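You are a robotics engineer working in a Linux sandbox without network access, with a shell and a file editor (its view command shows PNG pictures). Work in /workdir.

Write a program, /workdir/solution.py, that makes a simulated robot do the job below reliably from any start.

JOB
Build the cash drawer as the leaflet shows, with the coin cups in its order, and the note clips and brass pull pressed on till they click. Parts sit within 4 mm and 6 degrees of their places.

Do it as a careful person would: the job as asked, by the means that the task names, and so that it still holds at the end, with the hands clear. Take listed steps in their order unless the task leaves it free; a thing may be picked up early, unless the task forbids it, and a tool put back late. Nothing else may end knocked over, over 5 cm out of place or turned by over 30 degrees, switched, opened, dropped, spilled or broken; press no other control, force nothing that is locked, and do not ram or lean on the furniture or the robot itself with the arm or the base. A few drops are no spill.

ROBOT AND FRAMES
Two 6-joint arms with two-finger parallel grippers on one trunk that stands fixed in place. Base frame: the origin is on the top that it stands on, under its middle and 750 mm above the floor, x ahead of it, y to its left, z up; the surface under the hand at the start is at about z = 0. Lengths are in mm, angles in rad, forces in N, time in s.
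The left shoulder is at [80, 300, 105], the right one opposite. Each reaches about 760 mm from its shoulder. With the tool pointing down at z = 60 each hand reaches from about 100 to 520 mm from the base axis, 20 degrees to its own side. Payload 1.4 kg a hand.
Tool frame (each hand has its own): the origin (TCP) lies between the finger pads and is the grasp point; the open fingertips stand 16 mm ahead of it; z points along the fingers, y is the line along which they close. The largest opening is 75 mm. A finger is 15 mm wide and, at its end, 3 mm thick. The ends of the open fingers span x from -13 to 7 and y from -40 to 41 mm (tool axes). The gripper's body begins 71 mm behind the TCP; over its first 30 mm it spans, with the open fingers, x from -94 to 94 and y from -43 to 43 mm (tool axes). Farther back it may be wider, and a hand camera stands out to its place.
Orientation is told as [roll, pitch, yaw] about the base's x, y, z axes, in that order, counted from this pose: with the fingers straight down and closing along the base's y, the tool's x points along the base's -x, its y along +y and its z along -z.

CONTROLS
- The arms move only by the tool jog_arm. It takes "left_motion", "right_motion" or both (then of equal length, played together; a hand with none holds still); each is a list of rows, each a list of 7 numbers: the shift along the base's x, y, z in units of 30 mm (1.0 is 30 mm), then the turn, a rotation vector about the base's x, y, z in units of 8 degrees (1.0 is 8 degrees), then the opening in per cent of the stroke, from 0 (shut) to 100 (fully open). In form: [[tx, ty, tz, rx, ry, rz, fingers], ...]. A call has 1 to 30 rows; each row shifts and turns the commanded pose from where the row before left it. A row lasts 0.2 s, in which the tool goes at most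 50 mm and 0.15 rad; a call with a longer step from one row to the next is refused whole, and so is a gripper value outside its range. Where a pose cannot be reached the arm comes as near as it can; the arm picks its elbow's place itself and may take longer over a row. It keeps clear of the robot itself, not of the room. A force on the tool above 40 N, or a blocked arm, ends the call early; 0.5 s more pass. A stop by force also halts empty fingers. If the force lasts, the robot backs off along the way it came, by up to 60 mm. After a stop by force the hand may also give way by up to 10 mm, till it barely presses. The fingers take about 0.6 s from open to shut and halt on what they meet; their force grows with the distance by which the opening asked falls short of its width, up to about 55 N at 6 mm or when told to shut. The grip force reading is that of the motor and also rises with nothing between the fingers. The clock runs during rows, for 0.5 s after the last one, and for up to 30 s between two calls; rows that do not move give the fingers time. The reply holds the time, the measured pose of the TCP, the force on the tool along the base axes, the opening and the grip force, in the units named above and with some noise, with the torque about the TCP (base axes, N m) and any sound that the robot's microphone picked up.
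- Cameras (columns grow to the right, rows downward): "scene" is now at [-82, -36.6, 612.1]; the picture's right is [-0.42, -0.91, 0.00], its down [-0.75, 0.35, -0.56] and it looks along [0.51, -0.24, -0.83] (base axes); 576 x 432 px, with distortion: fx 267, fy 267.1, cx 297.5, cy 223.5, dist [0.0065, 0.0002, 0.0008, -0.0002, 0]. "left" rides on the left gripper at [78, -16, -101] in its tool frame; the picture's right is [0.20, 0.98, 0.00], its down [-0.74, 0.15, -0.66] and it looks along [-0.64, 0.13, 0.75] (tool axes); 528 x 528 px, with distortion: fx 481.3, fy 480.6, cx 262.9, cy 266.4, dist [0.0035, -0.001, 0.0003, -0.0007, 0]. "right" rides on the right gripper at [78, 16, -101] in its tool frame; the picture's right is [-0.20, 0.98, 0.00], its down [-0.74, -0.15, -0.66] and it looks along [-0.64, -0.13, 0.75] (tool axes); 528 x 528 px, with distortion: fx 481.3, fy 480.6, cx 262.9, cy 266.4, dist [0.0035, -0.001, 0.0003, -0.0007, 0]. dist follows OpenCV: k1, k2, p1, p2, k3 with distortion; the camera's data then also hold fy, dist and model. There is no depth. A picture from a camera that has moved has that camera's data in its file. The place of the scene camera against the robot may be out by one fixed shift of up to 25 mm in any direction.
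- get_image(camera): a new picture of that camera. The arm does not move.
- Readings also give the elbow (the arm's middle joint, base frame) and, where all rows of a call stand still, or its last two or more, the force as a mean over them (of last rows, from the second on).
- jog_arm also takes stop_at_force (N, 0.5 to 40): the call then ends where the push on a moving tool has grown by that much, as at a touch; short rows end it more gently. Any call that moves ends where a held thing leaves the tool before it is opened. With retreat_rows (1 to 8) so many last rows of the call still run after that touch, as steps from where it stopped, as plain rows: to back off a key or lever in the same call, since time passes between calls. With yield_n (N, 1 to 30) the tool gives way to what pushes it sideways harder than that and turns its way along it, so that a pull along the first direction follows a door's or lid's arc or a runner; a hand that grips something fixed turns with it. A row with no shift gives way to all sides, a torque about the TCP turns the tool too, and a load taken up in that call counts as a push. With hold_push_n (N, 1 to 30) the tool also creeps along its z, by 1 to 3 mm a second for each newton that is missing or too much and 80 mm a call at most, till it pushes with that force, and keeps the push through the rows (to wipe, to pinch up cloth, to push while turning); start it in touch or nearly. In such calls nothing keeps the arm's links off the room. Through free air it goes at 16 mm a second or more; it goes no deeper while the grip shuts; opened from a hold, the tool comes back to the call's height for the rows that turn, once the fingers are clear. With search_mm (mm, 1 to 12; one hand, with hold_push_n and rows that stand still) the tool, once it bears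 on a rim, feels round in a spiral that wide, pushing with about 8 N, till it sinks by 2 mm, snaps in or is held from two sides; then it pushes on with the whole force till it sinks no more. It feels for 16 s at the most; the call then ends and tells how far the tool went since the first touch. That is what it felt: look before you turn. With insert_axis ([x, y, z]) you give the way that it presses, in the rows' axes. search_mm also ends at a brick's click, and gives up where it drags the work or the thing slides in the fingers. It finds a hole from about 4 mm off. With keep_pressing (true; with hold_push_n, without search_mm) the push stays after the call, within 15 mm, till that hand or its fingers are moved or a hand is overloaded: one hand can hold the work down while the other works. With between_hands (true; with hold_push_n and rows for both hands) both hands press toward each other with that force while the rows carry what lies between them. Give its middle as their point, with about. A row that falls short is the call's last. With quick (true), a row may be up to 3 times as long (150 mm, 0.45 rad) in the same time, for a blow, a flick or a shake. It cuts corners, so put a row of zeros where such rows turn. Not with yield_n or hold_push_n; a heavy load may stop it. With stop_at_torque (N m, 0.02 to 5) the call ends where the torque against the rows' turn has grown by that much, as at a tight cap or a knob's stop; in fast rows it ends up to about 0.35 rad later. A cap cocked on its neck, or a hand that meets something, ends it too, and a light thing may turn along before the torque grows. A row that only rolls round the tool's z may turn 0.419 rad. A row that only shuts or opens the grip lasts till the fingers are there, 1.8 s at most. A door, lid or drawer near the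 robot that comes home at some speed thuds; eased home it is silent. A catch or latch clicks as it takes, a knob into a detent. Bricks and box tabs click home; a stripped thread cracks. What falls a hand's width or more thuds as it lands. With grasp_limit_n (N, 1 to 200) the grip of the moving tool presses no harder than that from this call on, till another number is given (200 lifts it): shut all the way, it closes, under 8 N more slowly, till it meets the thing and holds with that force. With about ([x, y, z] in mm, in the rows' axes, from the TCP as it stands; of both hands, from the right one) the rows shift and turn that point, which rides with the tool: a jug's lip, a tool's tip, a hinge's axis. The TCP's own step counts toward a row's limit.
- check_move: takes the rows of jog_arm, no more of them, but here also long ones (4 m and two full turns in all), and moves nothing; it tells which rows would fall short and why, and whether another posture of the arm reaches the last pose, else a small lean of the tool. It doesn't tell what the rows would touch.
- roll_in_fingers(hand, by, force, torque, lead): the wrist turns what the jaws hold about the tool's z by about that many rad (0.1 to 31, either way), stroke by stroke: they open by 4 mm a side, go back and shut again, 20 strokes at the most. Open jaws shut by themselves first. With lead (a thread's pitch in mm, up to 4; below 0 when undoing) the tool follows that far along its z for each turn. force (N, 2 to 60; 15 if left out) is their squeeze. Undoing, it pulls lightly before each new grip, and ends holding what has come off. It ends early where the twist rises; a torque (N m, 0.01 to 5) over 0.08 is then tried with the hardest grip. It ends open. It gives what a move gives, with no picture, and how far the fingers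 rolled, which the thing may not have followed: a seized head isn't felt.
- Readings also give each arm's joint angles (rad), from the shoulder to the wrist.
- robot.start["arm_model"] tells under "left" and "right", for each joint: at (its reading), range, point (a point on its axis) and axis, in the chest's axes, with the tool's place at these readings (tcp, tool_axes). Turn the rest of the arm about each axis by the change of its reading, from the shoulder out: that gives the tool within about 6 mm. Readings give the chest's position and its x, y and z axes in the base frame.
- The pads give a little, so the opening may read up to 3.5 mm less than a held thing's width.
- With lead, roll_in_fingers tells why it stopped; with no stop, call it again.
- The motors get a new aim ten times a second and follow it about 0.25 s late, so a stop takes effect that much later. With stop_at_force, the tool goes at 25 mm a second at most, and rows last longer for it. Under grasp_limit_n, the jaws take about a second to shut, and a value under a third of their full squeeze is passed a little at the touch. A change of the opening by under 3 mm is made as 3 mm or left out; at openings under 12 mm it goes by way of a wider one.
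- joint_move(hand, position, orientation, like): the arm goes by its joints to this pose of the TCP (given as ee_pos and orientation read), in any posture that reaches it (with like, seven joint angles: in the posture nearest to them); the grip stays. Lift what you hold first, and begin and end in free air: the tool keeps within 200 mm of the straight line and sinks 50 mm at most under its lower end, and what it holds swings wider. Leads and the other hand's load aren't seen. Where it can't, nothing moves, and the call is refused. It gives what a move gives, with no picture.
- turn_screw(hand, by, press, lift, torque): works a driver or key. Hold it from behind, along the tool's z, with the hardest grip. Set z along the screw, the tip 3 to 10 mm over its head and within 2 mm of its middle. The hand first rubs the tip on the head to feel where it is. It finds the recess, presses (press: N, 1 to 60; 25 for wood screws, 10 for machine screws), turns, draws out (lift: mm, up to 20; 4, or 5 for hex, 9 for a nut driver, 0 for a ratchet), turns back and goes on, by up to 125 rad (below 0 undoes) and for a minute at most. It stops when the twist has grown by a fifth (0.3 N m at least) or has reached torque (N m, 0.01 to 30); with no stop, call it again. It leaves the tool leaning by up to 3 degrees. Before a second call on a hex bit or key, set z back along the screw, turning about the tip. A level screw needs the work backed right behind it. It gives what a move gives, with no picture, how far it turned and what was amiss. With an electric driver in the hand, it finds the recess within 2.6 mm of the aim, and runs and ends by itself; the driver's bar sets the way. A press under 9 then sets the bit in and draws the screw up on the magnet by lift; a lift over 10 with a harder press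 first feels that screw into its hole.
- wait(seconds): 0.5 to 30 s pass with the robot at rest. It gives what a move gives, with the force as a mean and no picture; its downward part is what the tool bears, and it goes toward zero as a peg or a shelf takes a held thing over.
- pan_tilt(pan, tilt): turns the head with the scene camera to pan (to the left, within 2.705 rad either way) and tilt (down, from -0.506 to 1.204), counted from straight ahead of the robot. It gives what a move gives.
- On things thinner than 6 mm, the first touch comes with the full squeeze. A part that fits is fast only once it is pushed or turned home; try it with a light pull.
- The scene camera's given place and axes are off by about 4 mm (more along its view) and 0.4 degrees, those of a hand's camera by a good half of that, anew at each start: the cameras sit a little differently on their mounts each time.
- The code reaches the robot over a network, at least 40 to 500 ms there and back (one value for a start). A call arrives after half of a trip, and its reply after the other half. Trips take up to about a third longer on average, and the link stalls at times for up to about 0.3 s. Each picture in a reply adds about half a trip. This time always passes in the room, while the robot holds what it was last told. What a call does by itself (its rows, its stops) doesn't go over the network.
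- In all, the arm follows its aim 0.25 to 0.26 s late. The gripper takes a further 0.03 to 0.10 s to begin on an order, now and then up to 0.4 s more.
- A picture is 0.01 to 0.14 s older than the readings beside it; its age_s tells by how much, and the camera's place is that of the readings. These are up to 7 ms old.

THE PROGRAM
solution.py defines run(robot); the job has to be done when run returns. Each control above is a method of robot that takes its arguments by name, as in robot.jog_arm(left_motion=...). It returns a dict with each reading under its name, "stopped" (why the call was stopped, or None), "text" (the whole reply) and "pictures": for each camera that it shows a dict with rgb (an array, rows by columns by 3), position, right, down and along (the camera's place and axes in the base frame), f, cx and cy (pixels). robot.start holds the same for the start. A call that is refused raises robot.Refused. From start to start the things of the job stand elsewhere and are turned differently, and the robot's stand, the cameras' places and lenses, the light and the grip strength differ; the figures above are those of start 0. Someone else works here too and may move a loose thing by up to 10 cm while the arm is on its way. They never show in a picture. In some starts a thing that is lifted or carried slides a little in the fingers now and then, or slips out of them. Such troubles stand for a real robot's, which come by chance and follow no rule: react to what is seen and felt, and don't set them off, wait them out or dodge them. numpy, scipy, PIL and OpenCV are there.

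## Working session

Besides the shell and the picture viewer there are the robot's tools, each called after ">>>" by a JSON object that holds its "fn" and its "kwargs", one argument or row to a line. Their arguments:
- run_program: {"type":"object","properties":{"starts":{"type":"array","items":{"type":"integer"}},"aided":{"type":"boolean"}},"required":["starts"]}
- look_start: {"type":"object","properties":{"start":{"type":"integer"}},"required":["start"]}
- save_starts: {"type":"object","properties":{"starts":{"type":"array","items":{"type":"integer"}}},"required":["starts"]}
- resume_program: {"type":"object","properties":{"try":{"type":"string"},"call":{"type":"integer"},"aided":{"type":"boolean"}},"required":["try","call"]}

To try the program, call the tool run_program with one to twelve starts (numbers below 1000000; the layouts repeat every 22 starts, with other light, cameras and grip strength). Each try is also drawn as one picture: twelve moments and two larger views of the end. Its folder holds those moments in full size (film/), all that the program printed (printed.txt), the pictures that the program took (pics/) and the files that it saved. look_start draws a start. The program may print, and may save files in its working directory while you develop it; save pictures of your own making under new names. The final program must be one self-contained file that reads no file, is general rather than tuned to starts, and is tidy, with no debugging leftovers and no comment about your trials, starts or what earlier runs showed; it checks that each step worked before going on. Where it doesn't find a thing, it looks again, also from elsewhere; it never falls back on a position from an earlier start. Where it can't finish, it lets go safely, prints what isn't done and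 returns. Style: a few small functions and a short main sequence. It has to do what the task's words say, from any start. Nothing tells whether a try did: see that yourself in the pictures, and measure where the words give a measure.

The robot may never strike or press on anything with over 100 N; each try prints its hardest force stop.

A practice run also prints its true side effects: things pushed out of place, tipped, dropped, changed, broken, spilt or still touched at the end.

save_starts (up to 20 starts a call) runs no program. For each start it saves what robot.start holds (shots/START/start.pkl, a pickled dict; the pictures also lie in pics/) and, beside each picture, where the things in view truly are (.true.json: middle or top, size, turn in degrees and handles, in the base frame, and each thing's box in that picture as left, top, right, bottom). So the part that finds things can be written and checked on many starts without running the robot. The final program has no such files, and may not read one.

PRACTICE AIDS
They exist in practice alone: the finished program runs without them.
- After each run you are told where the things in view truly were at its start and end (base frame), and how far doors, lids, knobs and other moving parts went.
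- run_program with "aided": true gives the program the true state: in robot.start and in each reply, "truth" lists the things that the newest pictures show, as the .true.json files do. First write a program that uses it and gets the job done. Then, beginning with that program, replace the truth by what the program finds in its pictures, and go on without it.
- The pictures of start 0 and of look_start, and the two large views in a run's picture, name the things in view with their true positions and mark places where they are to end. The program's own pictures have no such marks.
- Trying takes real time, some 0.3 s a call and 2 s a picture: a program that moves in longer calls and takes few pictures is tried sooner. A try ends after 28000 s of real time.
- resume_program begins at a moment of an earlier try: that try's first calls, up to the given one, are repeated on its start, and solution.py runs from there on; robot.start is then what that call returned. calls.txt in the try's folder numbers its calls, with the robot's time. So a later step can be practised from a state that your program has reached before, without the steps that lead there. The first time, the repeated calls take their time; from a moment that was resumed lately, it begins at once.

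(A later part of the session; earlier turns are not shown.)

```bash
cd /workdir && tail -12 src/c_arm.py; cat src/e_world.py
```

```text
        self.send([self.command] * 3, **options)

    def links(self, q):
        """Shoulder, elbow, the forearm's end and the wrist."""
        return self.chain(q)[2][..., 1:5, :]

    def solids(self):
        """The arm as it stands, as (node, shape) pairs."""
        joints = self.links(self.q)
        rods = [rod(a - (b - a) * 30 / norm(b - a), b + (b - a) * 30 / norm(b - a), 45) for a, b in zip(joints, joints[1:])]
        foot = rod(self.points[0] * [1, 1, 0], self.points[0] + [0, 0, 80], 55)
        return [(ORIGIN, Shape(rods + [foot])), (self, HAND), (self, finger_shape(round(self.width), 1.5))]


# ---------------------------------------------------------------- the workplace

CUP_COLOURS = 'red', 'green', 'blue', 'yellow', 'black', 'white'
CUP_ROW = 113.5, 70.5, 21.5, -21.5, -70.5, -113.5
PARKED = np.array([-1.75, 0.0, 1.55, 1.1, 1.57])


def self_gap(gap):
    """What a gap between a hand and the robot's body is worth: the robot may refuse the last 17 mm."""
    return np.maximum(gap - 17, gap / 4)


class Body(Node):
    """A thing on the table. `known`: it has a place; `sure`: that place can guide a camera."""

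    def __init__(self, kalman, name, kind, colour, goal):
        super().__init__(kalman)
        self.name, self.kind, self.shape, self.colour, self.goal = name, kind, kind.shape, colour, goal
        self.known = self.sure = self.clicked = self.fitted = False
        self.failed = []

    @property
    def middle(self):
        return apply(self.pose, [self.shape.middle])[0]

    def lay(self, T, sigma, parent=None):
        """Puts the body at a pose in the world, with doubts along the world's axes."""
        upright = inv(T) @ pose(*apply(T, [self.shape.middle])[0])
        self.known, self.sure = True, False
        return self.put(inv(parent.pose) @ T if parent else T, spread(sigma, upright), parent)


class World:
    """The robot, the things and what is known of them."""

    def __init__(self, robot):
        self.robot, self.kalman, self.random = robot, Filter(), np.random.default_rng(0)
        self.arms = left, right = [Arm(robot, side, self.kalman) for side in ('left', 'right')]
        left.other, right.other = right, left
        mast = Node(self.kalman).put(np.eye(4), spread([12, 12, 12, 0, 0, 0]))
        self.head = Node(self.kalman).put(np.eye(4), spread([3, 3, 5, 0.3, 0.3, 0.3]), mast)
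        self.bodies, self.planned, self.overview, self.table_colours = [], [], None, {}
        self.jig, self.case, self.leaflet = self.add('jig', JIG), self.add('case', CASE), self.add('leaflet', LEAFLET)
        self.rack, self.holder = self.add('rack', RACK), self.add('clip holder', HOLDER)
        self.boards = [self.add('back board', BACK, goal=pose(93, 0, 34)), self.add('cross rail', RAIL, goal=pose(-42.5, 0, 25)),
                       *(self.add('divider', DIVIDER, goal=pose(-6.5, y, 31)) for y in (46, -46)),
                       self.add('oak front', FRONT, goal=pose(-112.7, 0, 41))]
        self.cups = [self.add(f'{name} cup', CUP, name, pose(-74.5, y, 8)) for name, y in zip(CUP_COLOURS, CUP_ROW)]
        self.clips = [self.add('note clip', CLIP, 'black', pose(93, y, 60)) for y in (0, 92, -92)]
        self.pull = self.add('brass pull', PULL, 'brass', pose(-112.7, 0, 71))
        self.parts = self.boards + self.cups + self.clips + [self.pull]

    def add(self, name, kind, colour='wood', goal=None):
        self.bodies.append(Body(self.kalman, name, kind, colour, goal))
        return self.bodies[-1]

    def things(self, *but):
        """All that stands in the room besides the arms, as (node, shape) pairs."""
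        around = [(self.jig, BENCHES)] * self.jig.known + self.planned
        return [(body, body.shape) for body in self.bodies if body.known and body not in but] + around + [(ORIGIN, STAND)]

    # ---- seeing

    def snap(self, arm=None):
        """A picture from a hand or from the head, with the robot masked out."""
        name = arm.side if arm else 'scene'
        picture = self.robot.get_image(camera=name)['pictures'][name]
        if arm:
            robot = [(arm, finger_shape(round(arm.width), 1.5))] + arm.other.solids()
        else:
            self.head.base = picture_pose(picture)
            robot = self.arms[0].solids() + self.arms[1].solids()
        robot.append((ORIGIN, STAND))
        view = View(picture, arm.camera if arm else self.head, [(body, body.shape) for body in self.bodies] + robot)
        for node, shape in robot:
            view.paint(view.open, shape, node.pose, 0)
        view.open = cv2.erode(view.open, np.ones((7, 7)), borderValue=0)
        for holder in self.arms:
            if holder.load:
                load = view.paint(np.zeros_like(view.open), holder.load.shape, holder.load.pose, 1)
                view.open[4:-4, 4:-4] |= cv2.dilate(load, np.ones((15, 15)))[4:-4, 4:-4]
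        return view

    def orient(self, view, *but):
        """Corrects the camera by the things whose places are sure; true if the picture bore that out."""
        marks = [body for body in self.bodies if body.sure and body not in but and not isinstance(body.parent, Arm)]
        share, weight = overall(fit(view, marks))
        return weight > 20 and share >= 0.4

    # ---- keeping clear

    def room(self, arm, q, opening=None, but=()):
        """The least gap between the room and the arm with its load, for each set of joint angles.

        If the other arm is among the things left out, it is taken to be parked.
        """
        groups = [finger_shape(round(min(75, arm.width if opening is None else opening))).skin(7), HAND.skin(16)]
        if arm.load and arm.load not in but:
            groups.append(apply(arm.load.local, arm.load.shape.skin(9)))
        points = apply(arm.forward(q), np.vstack(groups))
        shoulder, elbow, *_ = joints = arm.links(q).swapaxes(0, 1)
        upper = (elbow - shoulder)[:, None]
        along = np.clip(((points - shoulder[:, None]) * upper).sum(-1) / (upper ** 2).sum(-1), -0.4, 1)
        gaps = np.minimum(points[..., 2], self_gap(norm(points - shoulder[:, None] - along[..., None] * upper) - 52)).min(1)
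        bones = np.concatenate([np.linspace(a, b, 6, axis=1) for a, b in zip(joints[1:], joints[2:])], axis=1)
        for node, shape in self.things(arm.load, *but) + ([(ORIGIN, arm.other.column)] if arm.other in but else arm.other.solids()):
            T = inv(node.pose)
            near = norm(points.mean(1) - apply(node.pose, [shape.middle])) < shape.radius + 330
            if node is ORIGIN:
                gaps[near] = np.minimum(gaps[near], self_gap(shape.gap(points[near], 47.0).min(1)))
            else:
                gaps[near] = np.minimum(gaps[near], shape.gap(apply(T, points[near])).min(1))
            gaps = np.minimum(gaps, shape.gap(apply(T, bones), 75.0).min(1) - 45)
        return gaps

    def is_clear(self, arm, way):
        """Whether a way keeps its distance from everything, as far as its ends allow."""
        counts = np.ceil(norm(np.diff(way, axis=0)) / 0.06).astype(int)
        path = np.vstack([way[:1]] + [np.linspace(a, b, n + 1)[1:] for a, b, n in zip(way, way[1:], counts)])
        gone = np.r_[0, np.cumsum(norm(np.diff(path, axis=0)))]
        ends = self.room(arm, path[[0, -1]])
        due = np.minimum(ends - 2, ends * 0.6 - 1)[:, None] + np.maximum(0, np.array([gone, gone[-1] - gone]) - 0.5) * 25
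        due = np.minimum(18, due.min(0))
        return all((self.room(arm, path[k::3]) >= due[k::3]).all() for k in range(min(3, len(path))))

    def ways(self, arm, goal):
        """Ways to joint angles that pass over all loose things, from the straightest to ever wider ones."""
        ends = np.array([arm.q, goal])
        tools = arm.forward(ends)
        lowest = apply(tools, np.r_[[[0, 0, 16]], apply(arm.load.local, arm.load.shape.corners) if arm.load else np.zeros((0, 3))])
        least = tools[:, 2, 3] + np.maximum(0, 76 - lowest[..., 2].min(1)) * (norm(tools[0, :2, 3] - tools[1, :2, 3]) > 25)
        raised = np.tile(tools, (6, 1, 1, 1))
        raised[..., 2, 3] = np.maximum(least, least.max() + np.array([[-1000], [0], [25], [55], [90], [130]]))
        raised = arm.solve(raised, ends, lever=30)[0]
        for up, over in raised:
            yield np.array([arm.q, up, over, goal])
        for k in range(150):
            up, over = raised[self.random.integers(len(raised))]
            via = (up + over) / 2 + self.random.normal(size=6) * [0.5, 0.7, 0.7, 0.7, 0.3, 0.8] * (0.3 + k / 100)
            yield np.array([arm.q, up, np.clip(via, *(arm.limits + [0.05, -0.05]).T), over, goal])

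    def travel(self, arm, goal, alone=True):
        """Moves an arm to joint angles without touching anything, after the other arm has made way."""
        if alone and not arm.other.load:
            self.park(arm.other)
        for way in self.ways(arm, goal):
            if self.is_clear(arm, way):
                return arm.follow(way[1:], 36 if arm.load else 44, free=True)
        raise Trouble(f'no free way for the {arm.side} arm')

    def is_parked(self, arm):
        return norm(arm.q[:3] - PARKED[:3]) < 0.2

    def park(self, *arms):
        for arm in arms or self.arms:
            if not self.is_parked(arm):
                q = np.r_[PARKED, np.clip(arm.q[5], -1.5, 1.5)]
                self.travel(arm, q, alone=False)
                arm.anchor(q)

    def look_from_above(self, pan=0.0):
        """Takes the arms out of the way and a picture with the head."""
        self.park()
        self.robot.pan_tilt(pan=pan, tilt=0.95)
        self.overview = self.snap()
        if self.jig.sure:
            self.orient(self.overview)
        return self.overview

    def viewpoints(self, arm, point, distance, but, room):
        """Joint angles from which a hand's camera sees a point, and what it costs to go there."""
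        sight = np.array([78 - 0.48 * distance, 0, 0.88 * distance - 101])
        tools = np.array([pose(*point, yaw=yaw) @ pose(roll=roll, pitch=pitch) @ TOOL_DOWN @ pose(*-sight)
                          for yaw in range(0, 360, 20) for pitch in (-30, -15, 0, 15) for roll in (-20, 0, 20)])
        q, miss = arm.solve(tools)
        q, tools = q[miss < 6], tools[miss < 6]
        if not len(q):
            return q, np.zeros(0)
        lines = np.linspace(apply(tools, [arm.mount[:3, 3]])[:, 0], point, 20, axis=1)[:, :-1]
        seen = np.min([shape.gap(apply(inv(node.pose), lines)).min(1) for node, shape in self.things(*but)], 0)
        good = (self.room(arm, q, 75, but=[arm.other]) > room) & (tools[:, 2, 3] > 92)
        return q[good], (norm((q - arm.q) * [1, 1, 1, 1, 1, 0.5]) + np.maximum(0, 15 - seen) / 6)[good]

    def look(self, arms, point, distance=210, but=(), avoid=(), room=18):
        """Takes a picture of a point with the hand that comes to it best, away from viewpoints to avoid."""
        options = []
        for arm in arms:
            for factor in 1, 1.25, 1.6:
                q, cost = self.viewpoints(arm, point, distance * factor, but, room)
                eyes = apply(arm.forward(q), [arm.mount[:3, 3]])[:, 0]
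                cost += sum(np.maximum(0, 6 - norm(eyes - eye) / 25) for eye in avoid) + 4 * (factor - 1)
                options += [(c, arm, angles) for c, angles in zip(cost + self.is_parked(arm), q)]
        if not options:
            raise Trouble('no hand can see the place')
        _, arm, q = min(options, key=lambda option: option[0])
        self.travel(arm, q)
        if arm.grip < 100:
            arm.open(75)
        return self.snap(arm)
```

```bash
cd /workdir && cat src/f_finding.py
```

```text
# ---------------------------------------------------------------- finding things

# Brightness, red against blue and purple against green, beside the table's: mean and scatter.
COLOURS = {'table': ([-0.1, 0, 0], [0.3, 0.05, 0.03]), 'wood': ([-0.45, 0.22, -0.02], [0.45, 0.16, 0.06]),
           'white': ([-0.17, -0.2, 0.01], [0.25, 0.06, 0.04]), 'black': ([-1.1, -0.21, 0.04], [0.42, 0.1, 0.04]),
           'red': ([-0.95, 0.65, 0.5], [0.35, 0.2, 0.17]), 'yellow': ([-0.65, 0.88, -0.46], [0.3, 0.2, 0.09]),
           'green': ([-0.9, -0.3, -0.53], [0.35, 0.14, 0.18]), 'blue': ([-0.85, -0.9, 0.07], [0.35, 0.27, 0.07]),
           'brass': ([-0.4, 0.62, -0.27], [0.4, 0.25, 0.07]), 'pale': ([0.15, -0.11, 0], [0.2, 0.04, 0.03])}
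ALIKE = {'white': ['black', 'pale'], 'black': ['white'], 'yellow': ['brass'], 'brass': ['yellow', 'red'], 'wood': ['pale']}


def on_table(world, points, margin=0):
    """Whether points are over this job's part of the table."""
    x, y, _ = np.moveaxis(apply(inv(world.jig.pose), points), -1, 0)
    back = np.select([y > 400 - margin, y > 60 - margin, y > margin - 120], [70, 155, 230], 175)
    return (x > margin - 400) & (x < back - margin) & (np.abs(y) < 560 - margin)


def colour_shares(world, view):
    """For each colour, how likely each pixel is to be of it."""
    if 'shares' not in view.maps:
        bare = view.open.copy()
        for node, shape in world.things():
            view.paint(bare, shape, node.pose, 0)
        pixels = np.argwhere(bare[::4, ::4])[:, ::-1] * 4
        u, v = pixels[on_table(world, view.on_level(pixels, 0), 15)].T
        if len(u) > 600:
            world.table_colours[view.camera] = np.median(view.colour[v, u], 0)
        colour = cv2.GaussianBlur(view.colour, (0, 0), 0.7) - world.table_colours.get(view.camera, np.median(view.colour, (0, 1)))
        odds = np.array([(1 + (((colour - mean) / scatter) ** 2).sum(-1) / 4) ** -4 / np.prod(scatter)
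                         for mean, scatter in np.array(list(COLOURS.values()), np.float32)])
        view.maps['shares'] = dict(zip(COLOURS, odds / odds.sum(0)))
    return view.maps['shares']


def likeness(world, view, part):
    """For each pixel, from -1 to 1, how much it looks like the part and not like something known."""
    shares, others = colour_shares(world, view), np.zeros_like(view.open)
    for node, shape in world.things(part):
        if part.colour in ('wood', 'white') or node in world.parts and node.colour != 'wood':
            view.paint(others, shape, node.pose, 1)
    like = 2 * shares[part.colour] + sum(shares[name] for name in ALIKE.get(part.colour, ())) - 1
    return np.where(cv2.dilate(others, np.ones((5, 5))), like * (like < 0) / 4, like) * view.open


def blobs(world, view, part, point, scatter):
    """The middles of patches of the part's colour and size, on or over the table; the clearest and nearest to a point first."""
    size = np.median(np.ptp(part.kind.lumps[0], axis=0)) * view.focal[0] / norm(point - view.camera.pose[:3, 3])
    like = np.maximum(likeness(world, view, part), 0)
    patch = cv2.GaussianBlur(like, (0, 0), size / 3) - cv2.GaussianBlur(like, (0, 0), size)
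    pixels = np.argwhere((patch > 0.04) & (patch == cv2.dilate(patch, np.ones((int(size) + 3,) * 2))))[:, ::-1]
    pixels = pixels[on_table(world, view.on_level(pixels, 10)) | on_table(world, view.on_level(pixels, 60), 15)]
    away = norm(view.on_level(pixels, point[2]) - point)
    return pixels[np.argsort(-patch[pixels[:, 1], pixels[:, 0]] / (1 + (away / scatter) ** 2))]


def overlap(view, like, part, T, reach):
    """The best score of the part's silhouette, in square mm, and the pose that has it, within a reach in mm of a pose."""
    middle = apply(T, [part.shape.middle])
    scale = view.focal[0] / norm(middle[0] - view.camera.pose[:3, 3])
    inside = view.paint(np.zeros_like(view.open), part.kind.painted, T, 1)
    u, v, width, height = cv2.boundingRect(inside)
    if not width:
        return 0, T
    slide, rim, step = int(reach * scale), int(4 * scale) + 2, 1 + (scale > 1.2)
    inside = np.pad(inside[v:v + height, u:u + width], rim)
    around = cv2.dilate(inside, np.ones((2 * rim + 1,) * 2)) - inside
    window = cv2.getRectSubPix(np.pad(like, 1), np.add(inside.shape[::-1], 2 * slide), (u + width / 2 + 0.5, v + height / 2 + 0.5))
    window, inside, around = (image[::step, ::step].astype(np.float32) for image in (window, inside, around))
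    scores = cv2.matchTemplate(window, inside, cv2.TM_CCORR) - cv2.matchTemplate(np.maximum(window, 0), around, cv2.TM_CCORR) / 2
    _, best, _, corner = cv2.minMaxLoc(scores)
    moved = view.on_level(view.project(middle) + np.multiply(corner, step) - slide, middle[0, 2])
    return best * (step / scale) ** 2, pose(*(moved - middle)[0]) @ T


def guesses(view, like, part, rest, pixels):
    """Scores and poses, the best first, in which the part would cover patches of its colour."""
    found, reach = [], part.shape.radius / 3
    for pixel, yaw, lump in itertools.product(pixels, np.arange(0, 360, max(5, 480 / part.shape.radius)), part.kind.lumps):
        anchor = apply(pose(yaw=yaw) @ rest, [(lump.min(0) + lump.max(0)) / 2])
        T = pose(*(view.on_level(pixel[None], anchor[0, 2]) - anchor)[0], yaw=yaw) @ rest
        score, T = overlap(view, like, part, T, reach)
        found.append(overlap(view, like, part, T, reach) if reach > 25 else (score, T))
    return sorted((guess for guess in found if guess[0] > 40), key=lambda guess: -guess[0])


def apart(part, T, other):
    return norm(apply(T - other, part.shape.corners)).mean()


def distinct(part, poses, least, count):
    """The first few poses that are at least so far apart."""
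    kept = []
    for T in poses:
        if len(kept) < count and all(apart(part, T, other) > least for other in kept):
            kept.append(T)
    return kept


def try_pose(view, body, T, doubt, riders=()):
    """What would come of laying a body at a pose and fitting it, with what rides on it, to a picture."""
    kalman = body.kalman
    saved = kalman.x.copy(), kalman.cov.copy(), body.base, body.parent, body.known
    body.lay(T, doubt)
    share, weight = overall(fit(view, [body, *riders], 0))
    trial = SimpleNamespace(start=T, doubt=doubt, pose=body.pose, share=share, weight=weight, score=(share - 0.35) * weight)
    kalman.x, kalman.cov, body.base, body.parent, body.known = saved
    return trial


def colour_found(world, view, part, T):
    """How likely each pixel is to be of the part's colour, where it should show if it has a pose."""
    inside = view.paint(np.zeros_like(view.open), part.kind.painted, T, 1)
    pixels = np.argwhere((inside * view.open)[::2, ::2])[:, ::-1] * 2
    placed = [(part.kind.painted, T)] + [(shape, node.pose) for node, shape in world.things(part)]
    u, v = pixels[view.cast([(shape, inv(view.camera.pose) @ T) for shape, T in placed], pixels)[2] == 0].T
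    return colour_shares(world, view)[part.colour][v, u]


def looks_right(world, view, part, T):
    """Whether the part has its colour where it should show. Wood is too like the table to tell."""
    found = [1] if part.colour == 'wood' else colour_found(world, view, part, T)
    return np.sum(found) > 0.3 * len(found)


def floor_under(world, point):
    """What a thing at a point would rest on, as a pose: the case's bottom, the rack's or the table."""
    for body, top in (world.case, 8), (world.rack, 6):
        if body.shape.gap(apply(inv(body.pose), [[*point[:2], 3]]))[0] < 0:
            return pose(z=top)
    return pose()


def lay_flat(world, part):
    """If the part is all but at rest on its floor, takes it to be so."""
    to_floor = inv(floor_under(world, part.middle))
    for rest in part.kind.rests:
        T = to_floor @ part.pose @ inv(rest)
        if abs(T[2, 3]) < 5 and T[2, 2] > 0.996:
            for k, sigma in (2, 0.3), (3, 0.004), (4, 0.004):
                T = to_floor @ part.pose @ inv(rest)
                world.kalman.observe((adjoint(rest) @ part.jacobian())[k], [-T[2, 3], -T[2, 1], T[2, 0]][k - 2], sigma)
            return


def clash(world, part, T):
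    """A penalty for a pose at which the part would reach into the table or into other things."""
    points, others = apply(pose(z=3) @ T, part.kind.painted.skin(6)), [body for body in world.bodies if body.sure and body is not part]
    inside = sum((body.shape.gap(apply(inv(body.pose), points)) < -1.5).sum() for body in others)
    return min(inside, 20) + 3 * max(0, -4 - apply(T, part.shape.corners)[:, 2].min())


def is_taken(world, part, T):
    """Whether another part of the same kind is known to have this pose."""
    return any(other.sure and other.kind is part.kind and apart(part, T, other.pose) < 15 for other in world.parts if other is not part)


def weigh_poses(world, view, part, point, earlier):
    """Trials of the ways in which a part might lie near a point, the best first."""
    like, pixels = likeness(world, view, part), blobs(world, view, part, point, 80)[:2]
    rests = [floor_under(world, point) @ rest for rest in part.kind.rests] + part.kind.propped
    found = [guesses(view, like, part, rest, pixels) for rest in rests]
    least = 0.5 * max([score for options in found for score, _ in options], default=0)
    poses = list(earlier)
    for options in found:
        poses += distinct(part, [T for score, T in options if score > least], 9, 4)
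    tilt = min(6, 400 / part.shape.radius)
    trials = [try_pose(view, part, T, [4, 4, 6, tilt, tilt, 6]) for T in poses]
    best = distinct(part, [trial.pose for trial in sorted(trials, key=lambda trial: -trial.score)], 9, 3)
    trials += [try_pose(view, part, T @ turn, [3, 3, 3, tilt, tilt, 3]) for T in best for turn in (pose(), pose(yaw=180))]
    for trial in trials:
        trial.score += overlap(view, like, part, trial.pose, 0)[0] / 0.9 / part.shape.radius
        trial.score += 6 * (trial.pose[2, 2] > 0.98) - clash(world, part, trial.pose)
    return sorted((trial for trial in trials if not is_taken(world, part, trial.pose)), key=lambda trial: -trial.score)


def sees(world, view, part):
    """Corrects the camera, then the part's pose; true if the part is where it was thought to be."""
    world.orient(view, part)
    for slack in 1, 2, 0:
        share, weight = fit(view, [part], 0.5)[part]
        if share >= 0.5 and weight > 8:
            return True
        part.doubt(spread(slack * np.array([3, 3, 2, 1, 1, 2]), pose(*part.shape.middle)))
    return False


def look_at(world, part, point, eyes):
    """A picture of the part's surroundings from a new side."""
    view = world.look(world.arms, point, 190 + part.shape.radius * 0.8, [part], eyes)
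    eyes.append(view.camera.pose[:3, 3])
    return view


def confirm(world, part):
    """Whether the part still lies where it is thought to, and the same way round."""
    eyes = []
    for _ in range(2):
        before, view = part.middle, look_at(world, part, part.middle, eyes)
        if sees(world, view, part) and looks_right(world, view, part, part.pose) and norm(part.middle - before) < 15:
            same, turned = (try_pose(view, part, part.pose @ pose(yaw=yaw), [2, 2, 1, 1, 1, 1]) for yaw in (0, 180))
            if same.share > (0.62 if part.colour == 'wood' else 0.45):
                return turned.score < same.score * 1.1 and not is_taken(world, part, part.pose)
    return False


def examine(world, part, point, earlier):
    """Looks near a point from several sides, till one way for the part to lie there clearly leads."""
    eyes, votes, misses = [], [], 0
    while len(votes) < 5 and misses < 2:
        view = look_at(world, part, point, eyes)
        world.orient(view, part)
        trials = likely_poses(world, view, part, point, earlier)
        if not trials:
            misses += 1
            continue
        best = trials[0]
        rival = max([trial.score for trial in trials if apart(part, trial.pose, best.pose) > 10], default=0)
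        votes.append((best.pose, min(best.score - rival + 3, 25)))
        lead = sum(margin if apart(part, T, best.pose) < 12 else -margin / 2 for T, margin in votes)
        if lead > (20 if part.kind is CUP else 26) - 5 * max(0, len(votes) - 2):
            part.lay(best.start, best.doubt)
            fit(view, [part], 0)
            lay_flat(world, part)
            return True
        point, earlier = apply(best.pose, [part.shape.middle])[0], distinct(part, [trial.pose for trial in trials], 10, 3)
    return False


def likely_poses(world, view, part, point, earlier=()):
    """As weigh_poses, but nothing unless the best of them is convincing."""
    share, weight = (0.66, 50) if part.colour == 'wood' else (0.52, 12)
    trials = [trial for trial in weigh_poses(world, view, part, point, earlier) if trial.share > share and trial.weight > weight]
    return trials if trials and looks_right(world, view, part, trials[0].pose) else []


def leads(world, part, last):
    """Points at which a part might be: where it was last, what the head sees, then what the hands see all over the table."""
    centre = np.array([220, 0, 15])
    for T in last:
        centre = np.minimum(apply(T, [part.shape.middle])[0], [np.inf, np.inf, 45])
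        yield centre
    view = world.look_from_above()
    yield from view.on_level(blobs(world, view, part, centre, 300)[:3], 15)
    grid = np.array([[x, y, 15] for x in (330, 170, 450, 30) for y in range(-640, 561, 160)])
    grid = grid[on_table(world, grid)]
    for point in grid[np.argsort(norm(grid - centre))]:
        try:
            view = world.look(world.arms, point, 300)
        except Trouble:
            continue
        world.orient(view)
        for trial in likely_poses(world, view, part, point)[:1]:
            yield apply(trial.pose, [part.shape.middle])[0]


def find(world, part):
    """Searches the table for a part."""
    last = [part.pose] * part.known
    part.known = False
    for point in leads(world, part, last):
        with suppress(Trouble):
            if examine(world, part, point, last):
                part.sure = True
                part.failed *= any(apart(part, T, part.pose) < 10 for T in last)
                return
    raise Trouble('it is nowhere to be seen')


def locate(world, part):
    """Makes sure of a part's place. After failed grasps it is not enough that it seems to be where it was."""
    part.sure = False
    part.sure = part.known and len(part.failed) < 2 and confirm(world, part)
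    if not part.sure:
        find(world, part)


def has_moved(world, view, part):
    """Whether the place of a part is in view but lacks its colour."""
    found = [] if part.colour == 'wood' else colour_found(world, view, part, part.pose)
    return len(found) > 12 and np.mean(found) < 0.15


def spot_fixed(world, body, anchors, doubt, riders=()):
    """Finds a big fixed thing with the head, trying from each of some poses."""
    for pan in 0, -0.45, 0.45:
        view = world.look_from_above(pan)
        best = max((try_pose(view, body, T, doubt, riders) for T in anchors), key=lambda trial: trial.score)
        if best.share > 0.5 and best.weight > 40:
            body.lay(best.pose, doubt)
            return fit(view, [body, *riders], 0)
    raise Trouble(f'the {body.name} is not to be seen')


def find_station(world):
    """Finds the jig with the case, and beside it the rack, the holder and the leaflet."""
    world.case.put(pose(), spread([0.3, 0.3, 0.01, 0, 0, 0.05]), world.jig)
    world.rack.put(pose(21, -345), spread([3, 3, 0.01, 0, 0, 0.5]), world.jig)
    world.holder.put(pose(127, 315), spread([3, 3, 0.01, 0, 0, 0.5]), world.jig)
    for part, seat in zip(world.boards, (pose(28, 0, 32), pose(-14, 0, 23), *(pose(x, 0, 29, yaw=-90) for x in (-52, -90)), pose(80, 0, 41))):
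        part.put(seat, spread([2, 2, 0.3, 1, 1, 0.5]), world.rack)
    for part, seat in zip(world.clips + [world.pull], (pose(0, 0, 50), pose(0, 50, 50), pose(0, -50, 50), pose(-50, -107, 30))):
        part.put(seat, spread([1, 1, 1.5, 1, 1, 2]), world.holder)
    riders = [world.case, world.rack, world.holder, *world.boards]
    support = spot_fixed(world, world.jig, [pose(330, y) for y in range(-320, 161, 60)], [40, 40, 0.01, 0, 0, 3], riders)
    for body in [world.jig, *riders, *world.clips, world.pull]:
        body.known, body.sure = True, body in (world.jig, *riders[:3]) or support.get(body, [0])[0] > 0.6
    spot_fixed(world, world.leaflet, [world.jig.pose @ pose(185, y) for y in range(-340, -130, 40)], [15, 20, 0.01, 0, 0, 5])


def read_leaflet(world):
    """Puts the cups in the order of the leaflet's view from above, and gives each its place."""
    eyes, colours = [], [cup.colour for cup in world.cups]
    for _ in range(5):
        view = look_at(world, world.leaflet, apply(world.leaflet.pose @ LEAFLET_FACE, [[-20, -99, 45]])[0], eyes)
        world.leaflet.doubt(spread([3, 3, 1, 1, 1, 1]))
        if not sees(world, view, world.leaflet):
            continue
        shares, readings = colour_shares(world, view), []
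        for dy, dz in itertools.product(range(-6, 7, 2), repeat=2):
            patches = [box(0, 0, -3, 3, -4, 4) + [0, -99 + 0.288 * y + dy, 27 + dz] for y in CUP_ROW]
            pixels = view.project(apply(world.leaflet.pose @ LEAFLET_FACE, patches))
            match = np.array([view.lookup(shares[colour] * view.open, pixels).mean(1) for colour in colours]).T
            order = linear_sum_assignment(-match)[1]
            readings.append((np.sqrt(match[range(6), order]).mean(), list(order)))
        clearness, order = max(readings)
        if clearness > 0.7:
            world.cups = [world.cups[k] for k in order]
            for cup, y in zip(world.cups, CUP_ROW):
                cup.goal = pose(-74.5, y, 8)
            return
    raise Trouble('the leaflet cannot be read')
```

```bash
cd /workdir && cat src/g_planning.py src/i_main.py
```

```text
# ---------------------------------------------------------------- planning

PLAY_ROOM = 12
RELAY_COST, PASSING_COST = 5, 6
SKEWS = [pose(z=10) @ pose(roll=roll, yaw=yaw) @ pose(z=-10) for roll in (0, 9, -9) for yaw in (0, 12, -12)]


def tool_costs(world, part, T, options, lift=28, margin=0.02):
    """What each of some grasps costs each arm with the part at a pose; infinite if out of reach or blocked."""
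    tools, widths = T @ np.array([grasp.pose for grasp in options]), np.array([grasp.width for grasp in options])
    slant, costs = np.degrees(np.arccos(np.clip(-tools[:, 2, 2], -1, 1))), np.full((2, len(options)), np.inf)
    for row, arm in zip(costs, world.arms):
        k = np.nonzero((slant < 62) & (norm(tools[:, :3, 3] - arm.points[1]) < 700))[0]
        if not len(k):
            continue
        q, miss = arm.solve(tools[k], margin=margin)
        others, misses = arm.solve(np.array([pose(z=lift) @ tools[k], tools[k] @ pose(z=-28)]), q, margin=margin)
        miss, gaps = np.maximum(miss, misses.max(0)), np.full(len(k), 6.0)
        for width, angles in itertools.product(set(widths[k]), (q, *others)):
            left = np.nonzero((miss < 8) & (widths[k] == width) & (gaps > 0.5))[0]
            if len(left):
                gaps[left] = np.minimum(gaps[left], world.room(arm, angles[left], width + PLAY_ROOM, [part, arm.other]))
        stretch = np.maximum(0, 1.15 - others[0, :, 2]) / 0.22
        cramp = np.maximum(0, 1 - np.abs(np.array([q, *others])[..., None] - arm.limits).min((0, 2, 3)) / 0.12)
        row[k] = np.where((gaps > 0.5) & (miss < 8), miss + (6 - gaps) * 0.8 + stretch ** 2 + 1.5 * cramp ** 2, np.inf)
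    return costs + (slant / 25) ** 2 / 2 + [grasp.cost / 2 for grasp in options]


def picking_costs(world, part):
    """The costs of taking the part from where it lies, and for each grasp the skew with which to come at it."""
    options = part.kind.grasps
    costs = [tool_costs(world, part, part.pose, options)]
    if costs[0].min() > 3 and part not in world.boards:
        costs += [2.5 + tool_costs(world, part, part.pose, [skewed(grasp, skew) for grasp in options]) for skew in SKEWS[1:]]
    costs = np.array(costs)
    for arm, failed in part.failed:
        costs[:, world.arms.index(arm)] += [4 / (1 + np.abs(grasp.pose - failed.pose)[:3, :3].sum()) for grasp in options]
    return costs.min(0), costs.argmin(0)


def skewed(grasp, skew):
    return SimpleNamespace(**{**vars(grasp), 'pose': grasp.pose @ skew})


def fitting_costs(world, part, goal):
    costs = tool_costs(world, part, world.case.pose @ goal, part.kind.grasps, part.kind.entry + 12, 0.03)
    return np.where([grasp.seats for grasp in part.kind.grasps], costs, np.inf)


def hand_gap(grasp, others):
    """The least gap between a hand in one grasp and a hand in each of some others."""
    fingers, gaps = finger_shape(round(grasp.width + PLAY_ROOM)), []
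    for other in others:
        points = np.r_[finger_shape(round(other.width + PLAY_ROOM)).skin(7), HAND.skin(24)]
        points = apply(inv(grasp.pose) @ other.pose, points)
        gaps.append(min(fingers.gap(points).min(), HAND.gap(points).min()))
    return np.array(gaps)


@lru_cache(maxsize=None)
def change_costs(kind):
    """What it costs to get from each grasp of each arm to each other: nothing to keep it, more to pass the part over."""
    seating = np.array([grasp.seats for grasp in kind.grasps])
    passing = np.full((len(seating),) * 2, np.inf)
    for k in np.nonzero(~seating)[0]:
        gaps = hand_gap(kind.grasps[k], list(itertools.compress(kind.grasps, seating)))
        passing[k, seating] = np.where(gaps > 6, PASSING_COST + (30 - gaps) / 6, np.inf)
    keeping = np.where(np.eye(len(seating)), 0, np.inf)
    return np.block([[keeping, passing], [passing, keeping]])


def meeting(world, giver, grasp):
    """Joint angles at which an arm holds out its load so that the other gets it in a grasp; None if there are none."""
    taker, given, count = giver.other, inv(giver.load.local), 1500
    down = Rotation.align_vectors([[0, 0, -1]], [given[:3, 2] + grasp.pose[:3, 2] + 0.01])[0].as_rotvec()
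    places = world.random.uniform([220, -90, 170, 0, 0, -np.pi], [440, 90, 280, 0, 0, np.pi], (count, 6))
    leans = world.random.normal(size=(count, 6)) * [0, 0, 0, 0.25, 0.25, 0]
    poses = from_twist(places) @ from_twist(leans) @ from_twist(np.r_[0, 0, 0, down]) @ pose(*-grasp.pose[:3, 3])
    costs, angles = 0, {}
    for arm, tool in (giver, given), (taker, grasp.pose):
        angles[arm], miss = arm.solve(np.array([poses @ tool, poses @ tool @ pose(z=-60)]), margin=0.12)
        costs += np.where(miss.max(0) < 2, norm((angles[arm][0] - arm.usual) * [0.5, 1, 1, 0.7, 1.5, 0.3]), np.inf)
    for k in np.argsort(costs)[:20]:
        if costs[k] < np.inf and all(world.room(arm, angles[arm][:, k], but=[arm.other]).min() > 25 for arm in angles):
            return angles[giver][0, k]


def free_places(world, part, count):
    """Poses on the table that is seen to be bare, the roomier ones first."""
    view, cell = world.overview, 5
    grid = np.stack(np.mgrid[0:520:cell, -700:700:cell, 5:6], -1)[:, :, 0].astype(float)
    shares = colour_shares(world, view)
    bare = view.lookup((shares['table'] + shares['wood'] + shares['pale']) * view.open, view.project(grid)) > 0.5
    for node, shape in world.things(part) + [(world.case, DRAWER)]:
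        bare &= shape.gap(apply(inv(node.pose), grid)) > 3
    room = cv2.distanceTransform(np.pad(bare & on_table(world, grid), 1).astype(np.uint8), cv2.DIST_L2, 3) * cell
    spots = grid[bare][world.random.integers(bare.sum(), size=3000)] * [1, 1, 0]
    rests = np.array(part.kind.rests)[world.random.integers(-2, len(part.kind.rests), size=len(spots)).clip(0)]
    places = from_twist(np.c_[spots, np.zeros((len(spots), 2)), world.random.uniform(-np.pi, np.pi, len(spots))]) @ rests
    rows, columns, _ = np.moveaxis(((apply(places, part.shape.skin(18)) - grid[0, 0]) / cell + 1.5).astype(int), -1, 0)
    gaps = room[rows.clip(0, len(room) - 1), columns.clip(0, room.shape[1] - 1)].min(1)
    order = np.argsort(world.random.uniform(0, 25, len(gaps)) - np.minimum(gaps, 45))
    return places[order[gaps[order] > 14]][:count]


def next_leg(world, part, aside=False):
    """The first leg of the cheapest way home, by spots on the table where needed or if the part is to be put `aside`.

    `takers` lists the other hand's grasps, the best first, if the part is to be passed over on this leg.
    """
    start, skews = picking_costs(world, part)
    end, change = fitting_costs(world, part, part.goal), change_costs(part.kind)
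    least, places, costs = start.min() + end.min(), [None], [end.ravel()]
    if least == np.inf:
        raise Trouble('no grasp gets at it' if start.min() == np.inf else 'its place is out of reach')
    start, held = start.reshape(-1, 1) + change, [np.full(end.size, np.inf)]
    totals = np.array([np.inf if aside else (start + costs[0]).min()])
    spots = free_places(world, part, 240) if totals[0] > least + RELAY_COST + 2 else []
    for first in range(0, len(spots), 20):
        for place in spots[first:first + 20]:
            places.append(place)
            costs.append(tool_costs(world, part, place, part.kind.grasps).ravel())
            held.append((costs[-1][:, None] + change).min(0))
        legs = np.array([(row + costs).min(1) for row in held]) + RELAY_COST
        onward = np.r_[0, legs[1:, 0]]
        for _ in range(3):
            onward = np.minimum(onward, (legs + onward).min(1))
        totals = np.r_[totals[0], ((start.min(0) + costs).min(1) + onward)[1:]]
        if totals.min() < least + RELAY_COST + 3 + first / 12:
            break
    if totals.min() == np.inf:
        raise Trouble('no grasp takes it to its place')
    ways = (start + costs[totals.argmin()]).reshape(end.shape * 2)
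    side, k, last, _ = np.unravel_index(ways.argmin(), ways.shape)
    takers = [part.kind.grasps[n] for n in np.argsort(ways[side, k, last]) if last != side and ways[side, k, last, n] < np.inf]
    return SimpleNamespace(arm=world.arms[side], grasp=part.kind.grasps[k], skew=SKEWS[skews[side, k]], takers=takers,
                           place=places[totals.argmin()])


def share_out_holes(world):
    """Gives each free hole to the clip that suits it, and puts the clips in order: the middle hole has least room."""
    clips = [clip for clip in world.clips if not clip.fitted]
    holes, costs = [clip.goal for clip in clips], []
    for clip in clips:
        held = (picking_costs(world, clip)[0].reshape(-1, 1) + change_costs(CLIP)).min(0)
        for hole in holes:
            end, there = fitting_costs(world, clip, hole).ravel(), apart(clip, clip.pose, world.case.pose @ hole) < 8
            costs.append(-99 if there else min((held + end).min(), held.min() + end.min() + RELAY_COST + 3, 99))
    for clip, k in zip(clips, linear_sum_assignment(np.reshape(costs, (len(clips), -1)))[1]):
        clip.goal = holes[k]
    world.clips.sort(key=lambda clip: abs(clip.goal[1, 3] - 1))


def loose_parts(world, *but):
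    return [part for part in world.parts if part.known and part.parent is None and not part.fitted and part not in but]


def in_the_way(world, part):
    """Loose parts that stand where the part is to go, or that it would hem in there."""
    found, goal = [], world.case.pose @ part.goal
    for other in loose_parts(world, part):
        gap = part.shape.gap(apply(inv(goal) @ other.pose, other.shape.skin(9)), 60.0).min()
        if gap < 8:
            found.append(other)
        elif gap < 60 and part in world.boards:
            now = picking_costs(world, other)[0].min()
            world.planned = [(SimpleNamespace(pose=goal), part.shape)]
            found += [other] * int(picking_costs(world, other)[0].min() > now + 3)
            world.planned = []
    return found


def hemming_in(world, part):
    """If no grasp gets at the part, the loose parts around it that can be moved, the nearest first."""
    gaps = {other: part.shape.gap(apply(inv(part.pose) @ other.pose, other.shape.skin(9)), 80.0).min() for other in loose_parts(world, part)}
    near = sorted((other for other in gaps if gaps[other] < 80), key=gaps.get)
    if not near or picking_costs(world, part)[0].min() < 9:
        return []
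    return [other for other in near if picking_costs(world, other)[0].min() < 9]


# ---------------------------------------------------------------- the job

def calibrate(world, arm):
    """Learns an arm's errors from pictures of the fixed things, taken from several sides."""
    marks = [(world.case, [x, y, 30]) for x in (70, -70) for y in (130, -130)]
    marks += [(world.rack, [0, 60, 30]), (world.rack, [-30, -60, 30]), (world.holder, [-30, -50, 30])]
    points = sorted((apply(body.pose, [point])[0] for body, point in marks), key=lambda point: norm(point - arm.points[0] - [220, 0, 0]))
    eyes, good, bad = [], 0, 0
    for point in points[:3] * 6:
        try:
            view = world.look([arm], point, 260 if good else 310, world.bodies, eyes, 18 if good > 1 else 29)
        except Trouble:
            continue
        eyes.append(arm.camera.pose[:3, 3])
        good, bad = (good + 1, 0) if world.orient(view) else (good, bad + 1)
        if good == 5:
            return
        if bad == 2:
            arm.forget()
            good = bad = 0
    raise Trouble(f'the {arm.side} arm could not be calibrated')


def get_ready(world):
    """Finds the station, calibrates the arms and finds every part."""
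    for arm in world.arms:
        arm.line(pose(-60, 0, 110) @ arm.pose, 30, free=True)
    find_station(world)
    for arm in world.arms[::-1]:
        calibrate(world, arm)
    for part in world.boards + [world.pull] + world.clips[::-1]:
        with suppress(Trouble):
            part.sure = confirm(world, part)
    for part in world.parts:
        if not part.sure:
            with suppress(Trouble):
                find(world, part)


def keep_track(world):
    """Looks over the table, and finds again whatever someone has moved."""
    view = world.look_from_above()
    for part in [part for part in world.parts if part.known and has_moved(world, view, part)]:
        part.fitted = False
        locate(world, part)


def carry(world, part, aside=False):
    """Takes a part one leg further: into the drawer, or to a spot on the table."""
    if not part.sure:
        locate(world, part)
    part.sure = False
    leg = next_leg(world, part, aside)
    pick(world, part, leg)
    if leg.takers:
        pass_over(world, leg.arm, leg.takers)
    if leg.place is None:
        fit_in(world, part.parent)
    else:
        set_down(world, part.parent, leg.place)


def advance(world, part):
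    """Does the next thing that the part needs."""
    if not part.sure:
        locate(world, part)
    elif not is_seated(world, part) or part.kind.clicks and not part.clicked:
        keep_track(world)
        others = in_the_way(world, part) or hemming_in(world, part)
        carry(world, others[0] if others else part, aside=bool(others))
    else:
        part.put(part.goal, spread([1, 1.5, 0.2, 0.2, 0.2, 1.5] if part.kind is CUP else [0.4, 0.6, 0.2, 0.1, 0.1, 0.1]), world.case)
        part.fitted = True


def install(world, parts):
    """Fits parts one after the other, and starts over with one whenever something goes wrong."""
    for _ in range(20 + 5 * len(parts)):
        if all(part.fitted for part in parts):
            return
        if parts is world.clips and all(clip.sure for clip in parts):
            share_out_holes(world)
        part = next(part for part in parts if not part.fitted)
        try:
            advance(world, part)
        except Exception as trouble:
            print(f'{part.name}: {trouble}')
            recover(world, part)
    raise Trouble(f'the {part.name} cannot be fitted')


def run(robot):
    world = World(robot)
    try:
        get_ready(world)
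        install(world, world.boards)
        read_leaflet(world)
        for parts in world.cups, world.clips, [world.pull]:
            install(world, parts)
        keep_track(world)
        install(world, world.parts)
    except Trouble as trouble:
        print('Stopped:', trouble)
    with suppress(Trouble):
        world.park()
    missing = [part.name for part in world.parts if not part.fitted]
    print('Not fitted: ' + ', '.join(missing) if missing else 'The cash drawer is built.')
```

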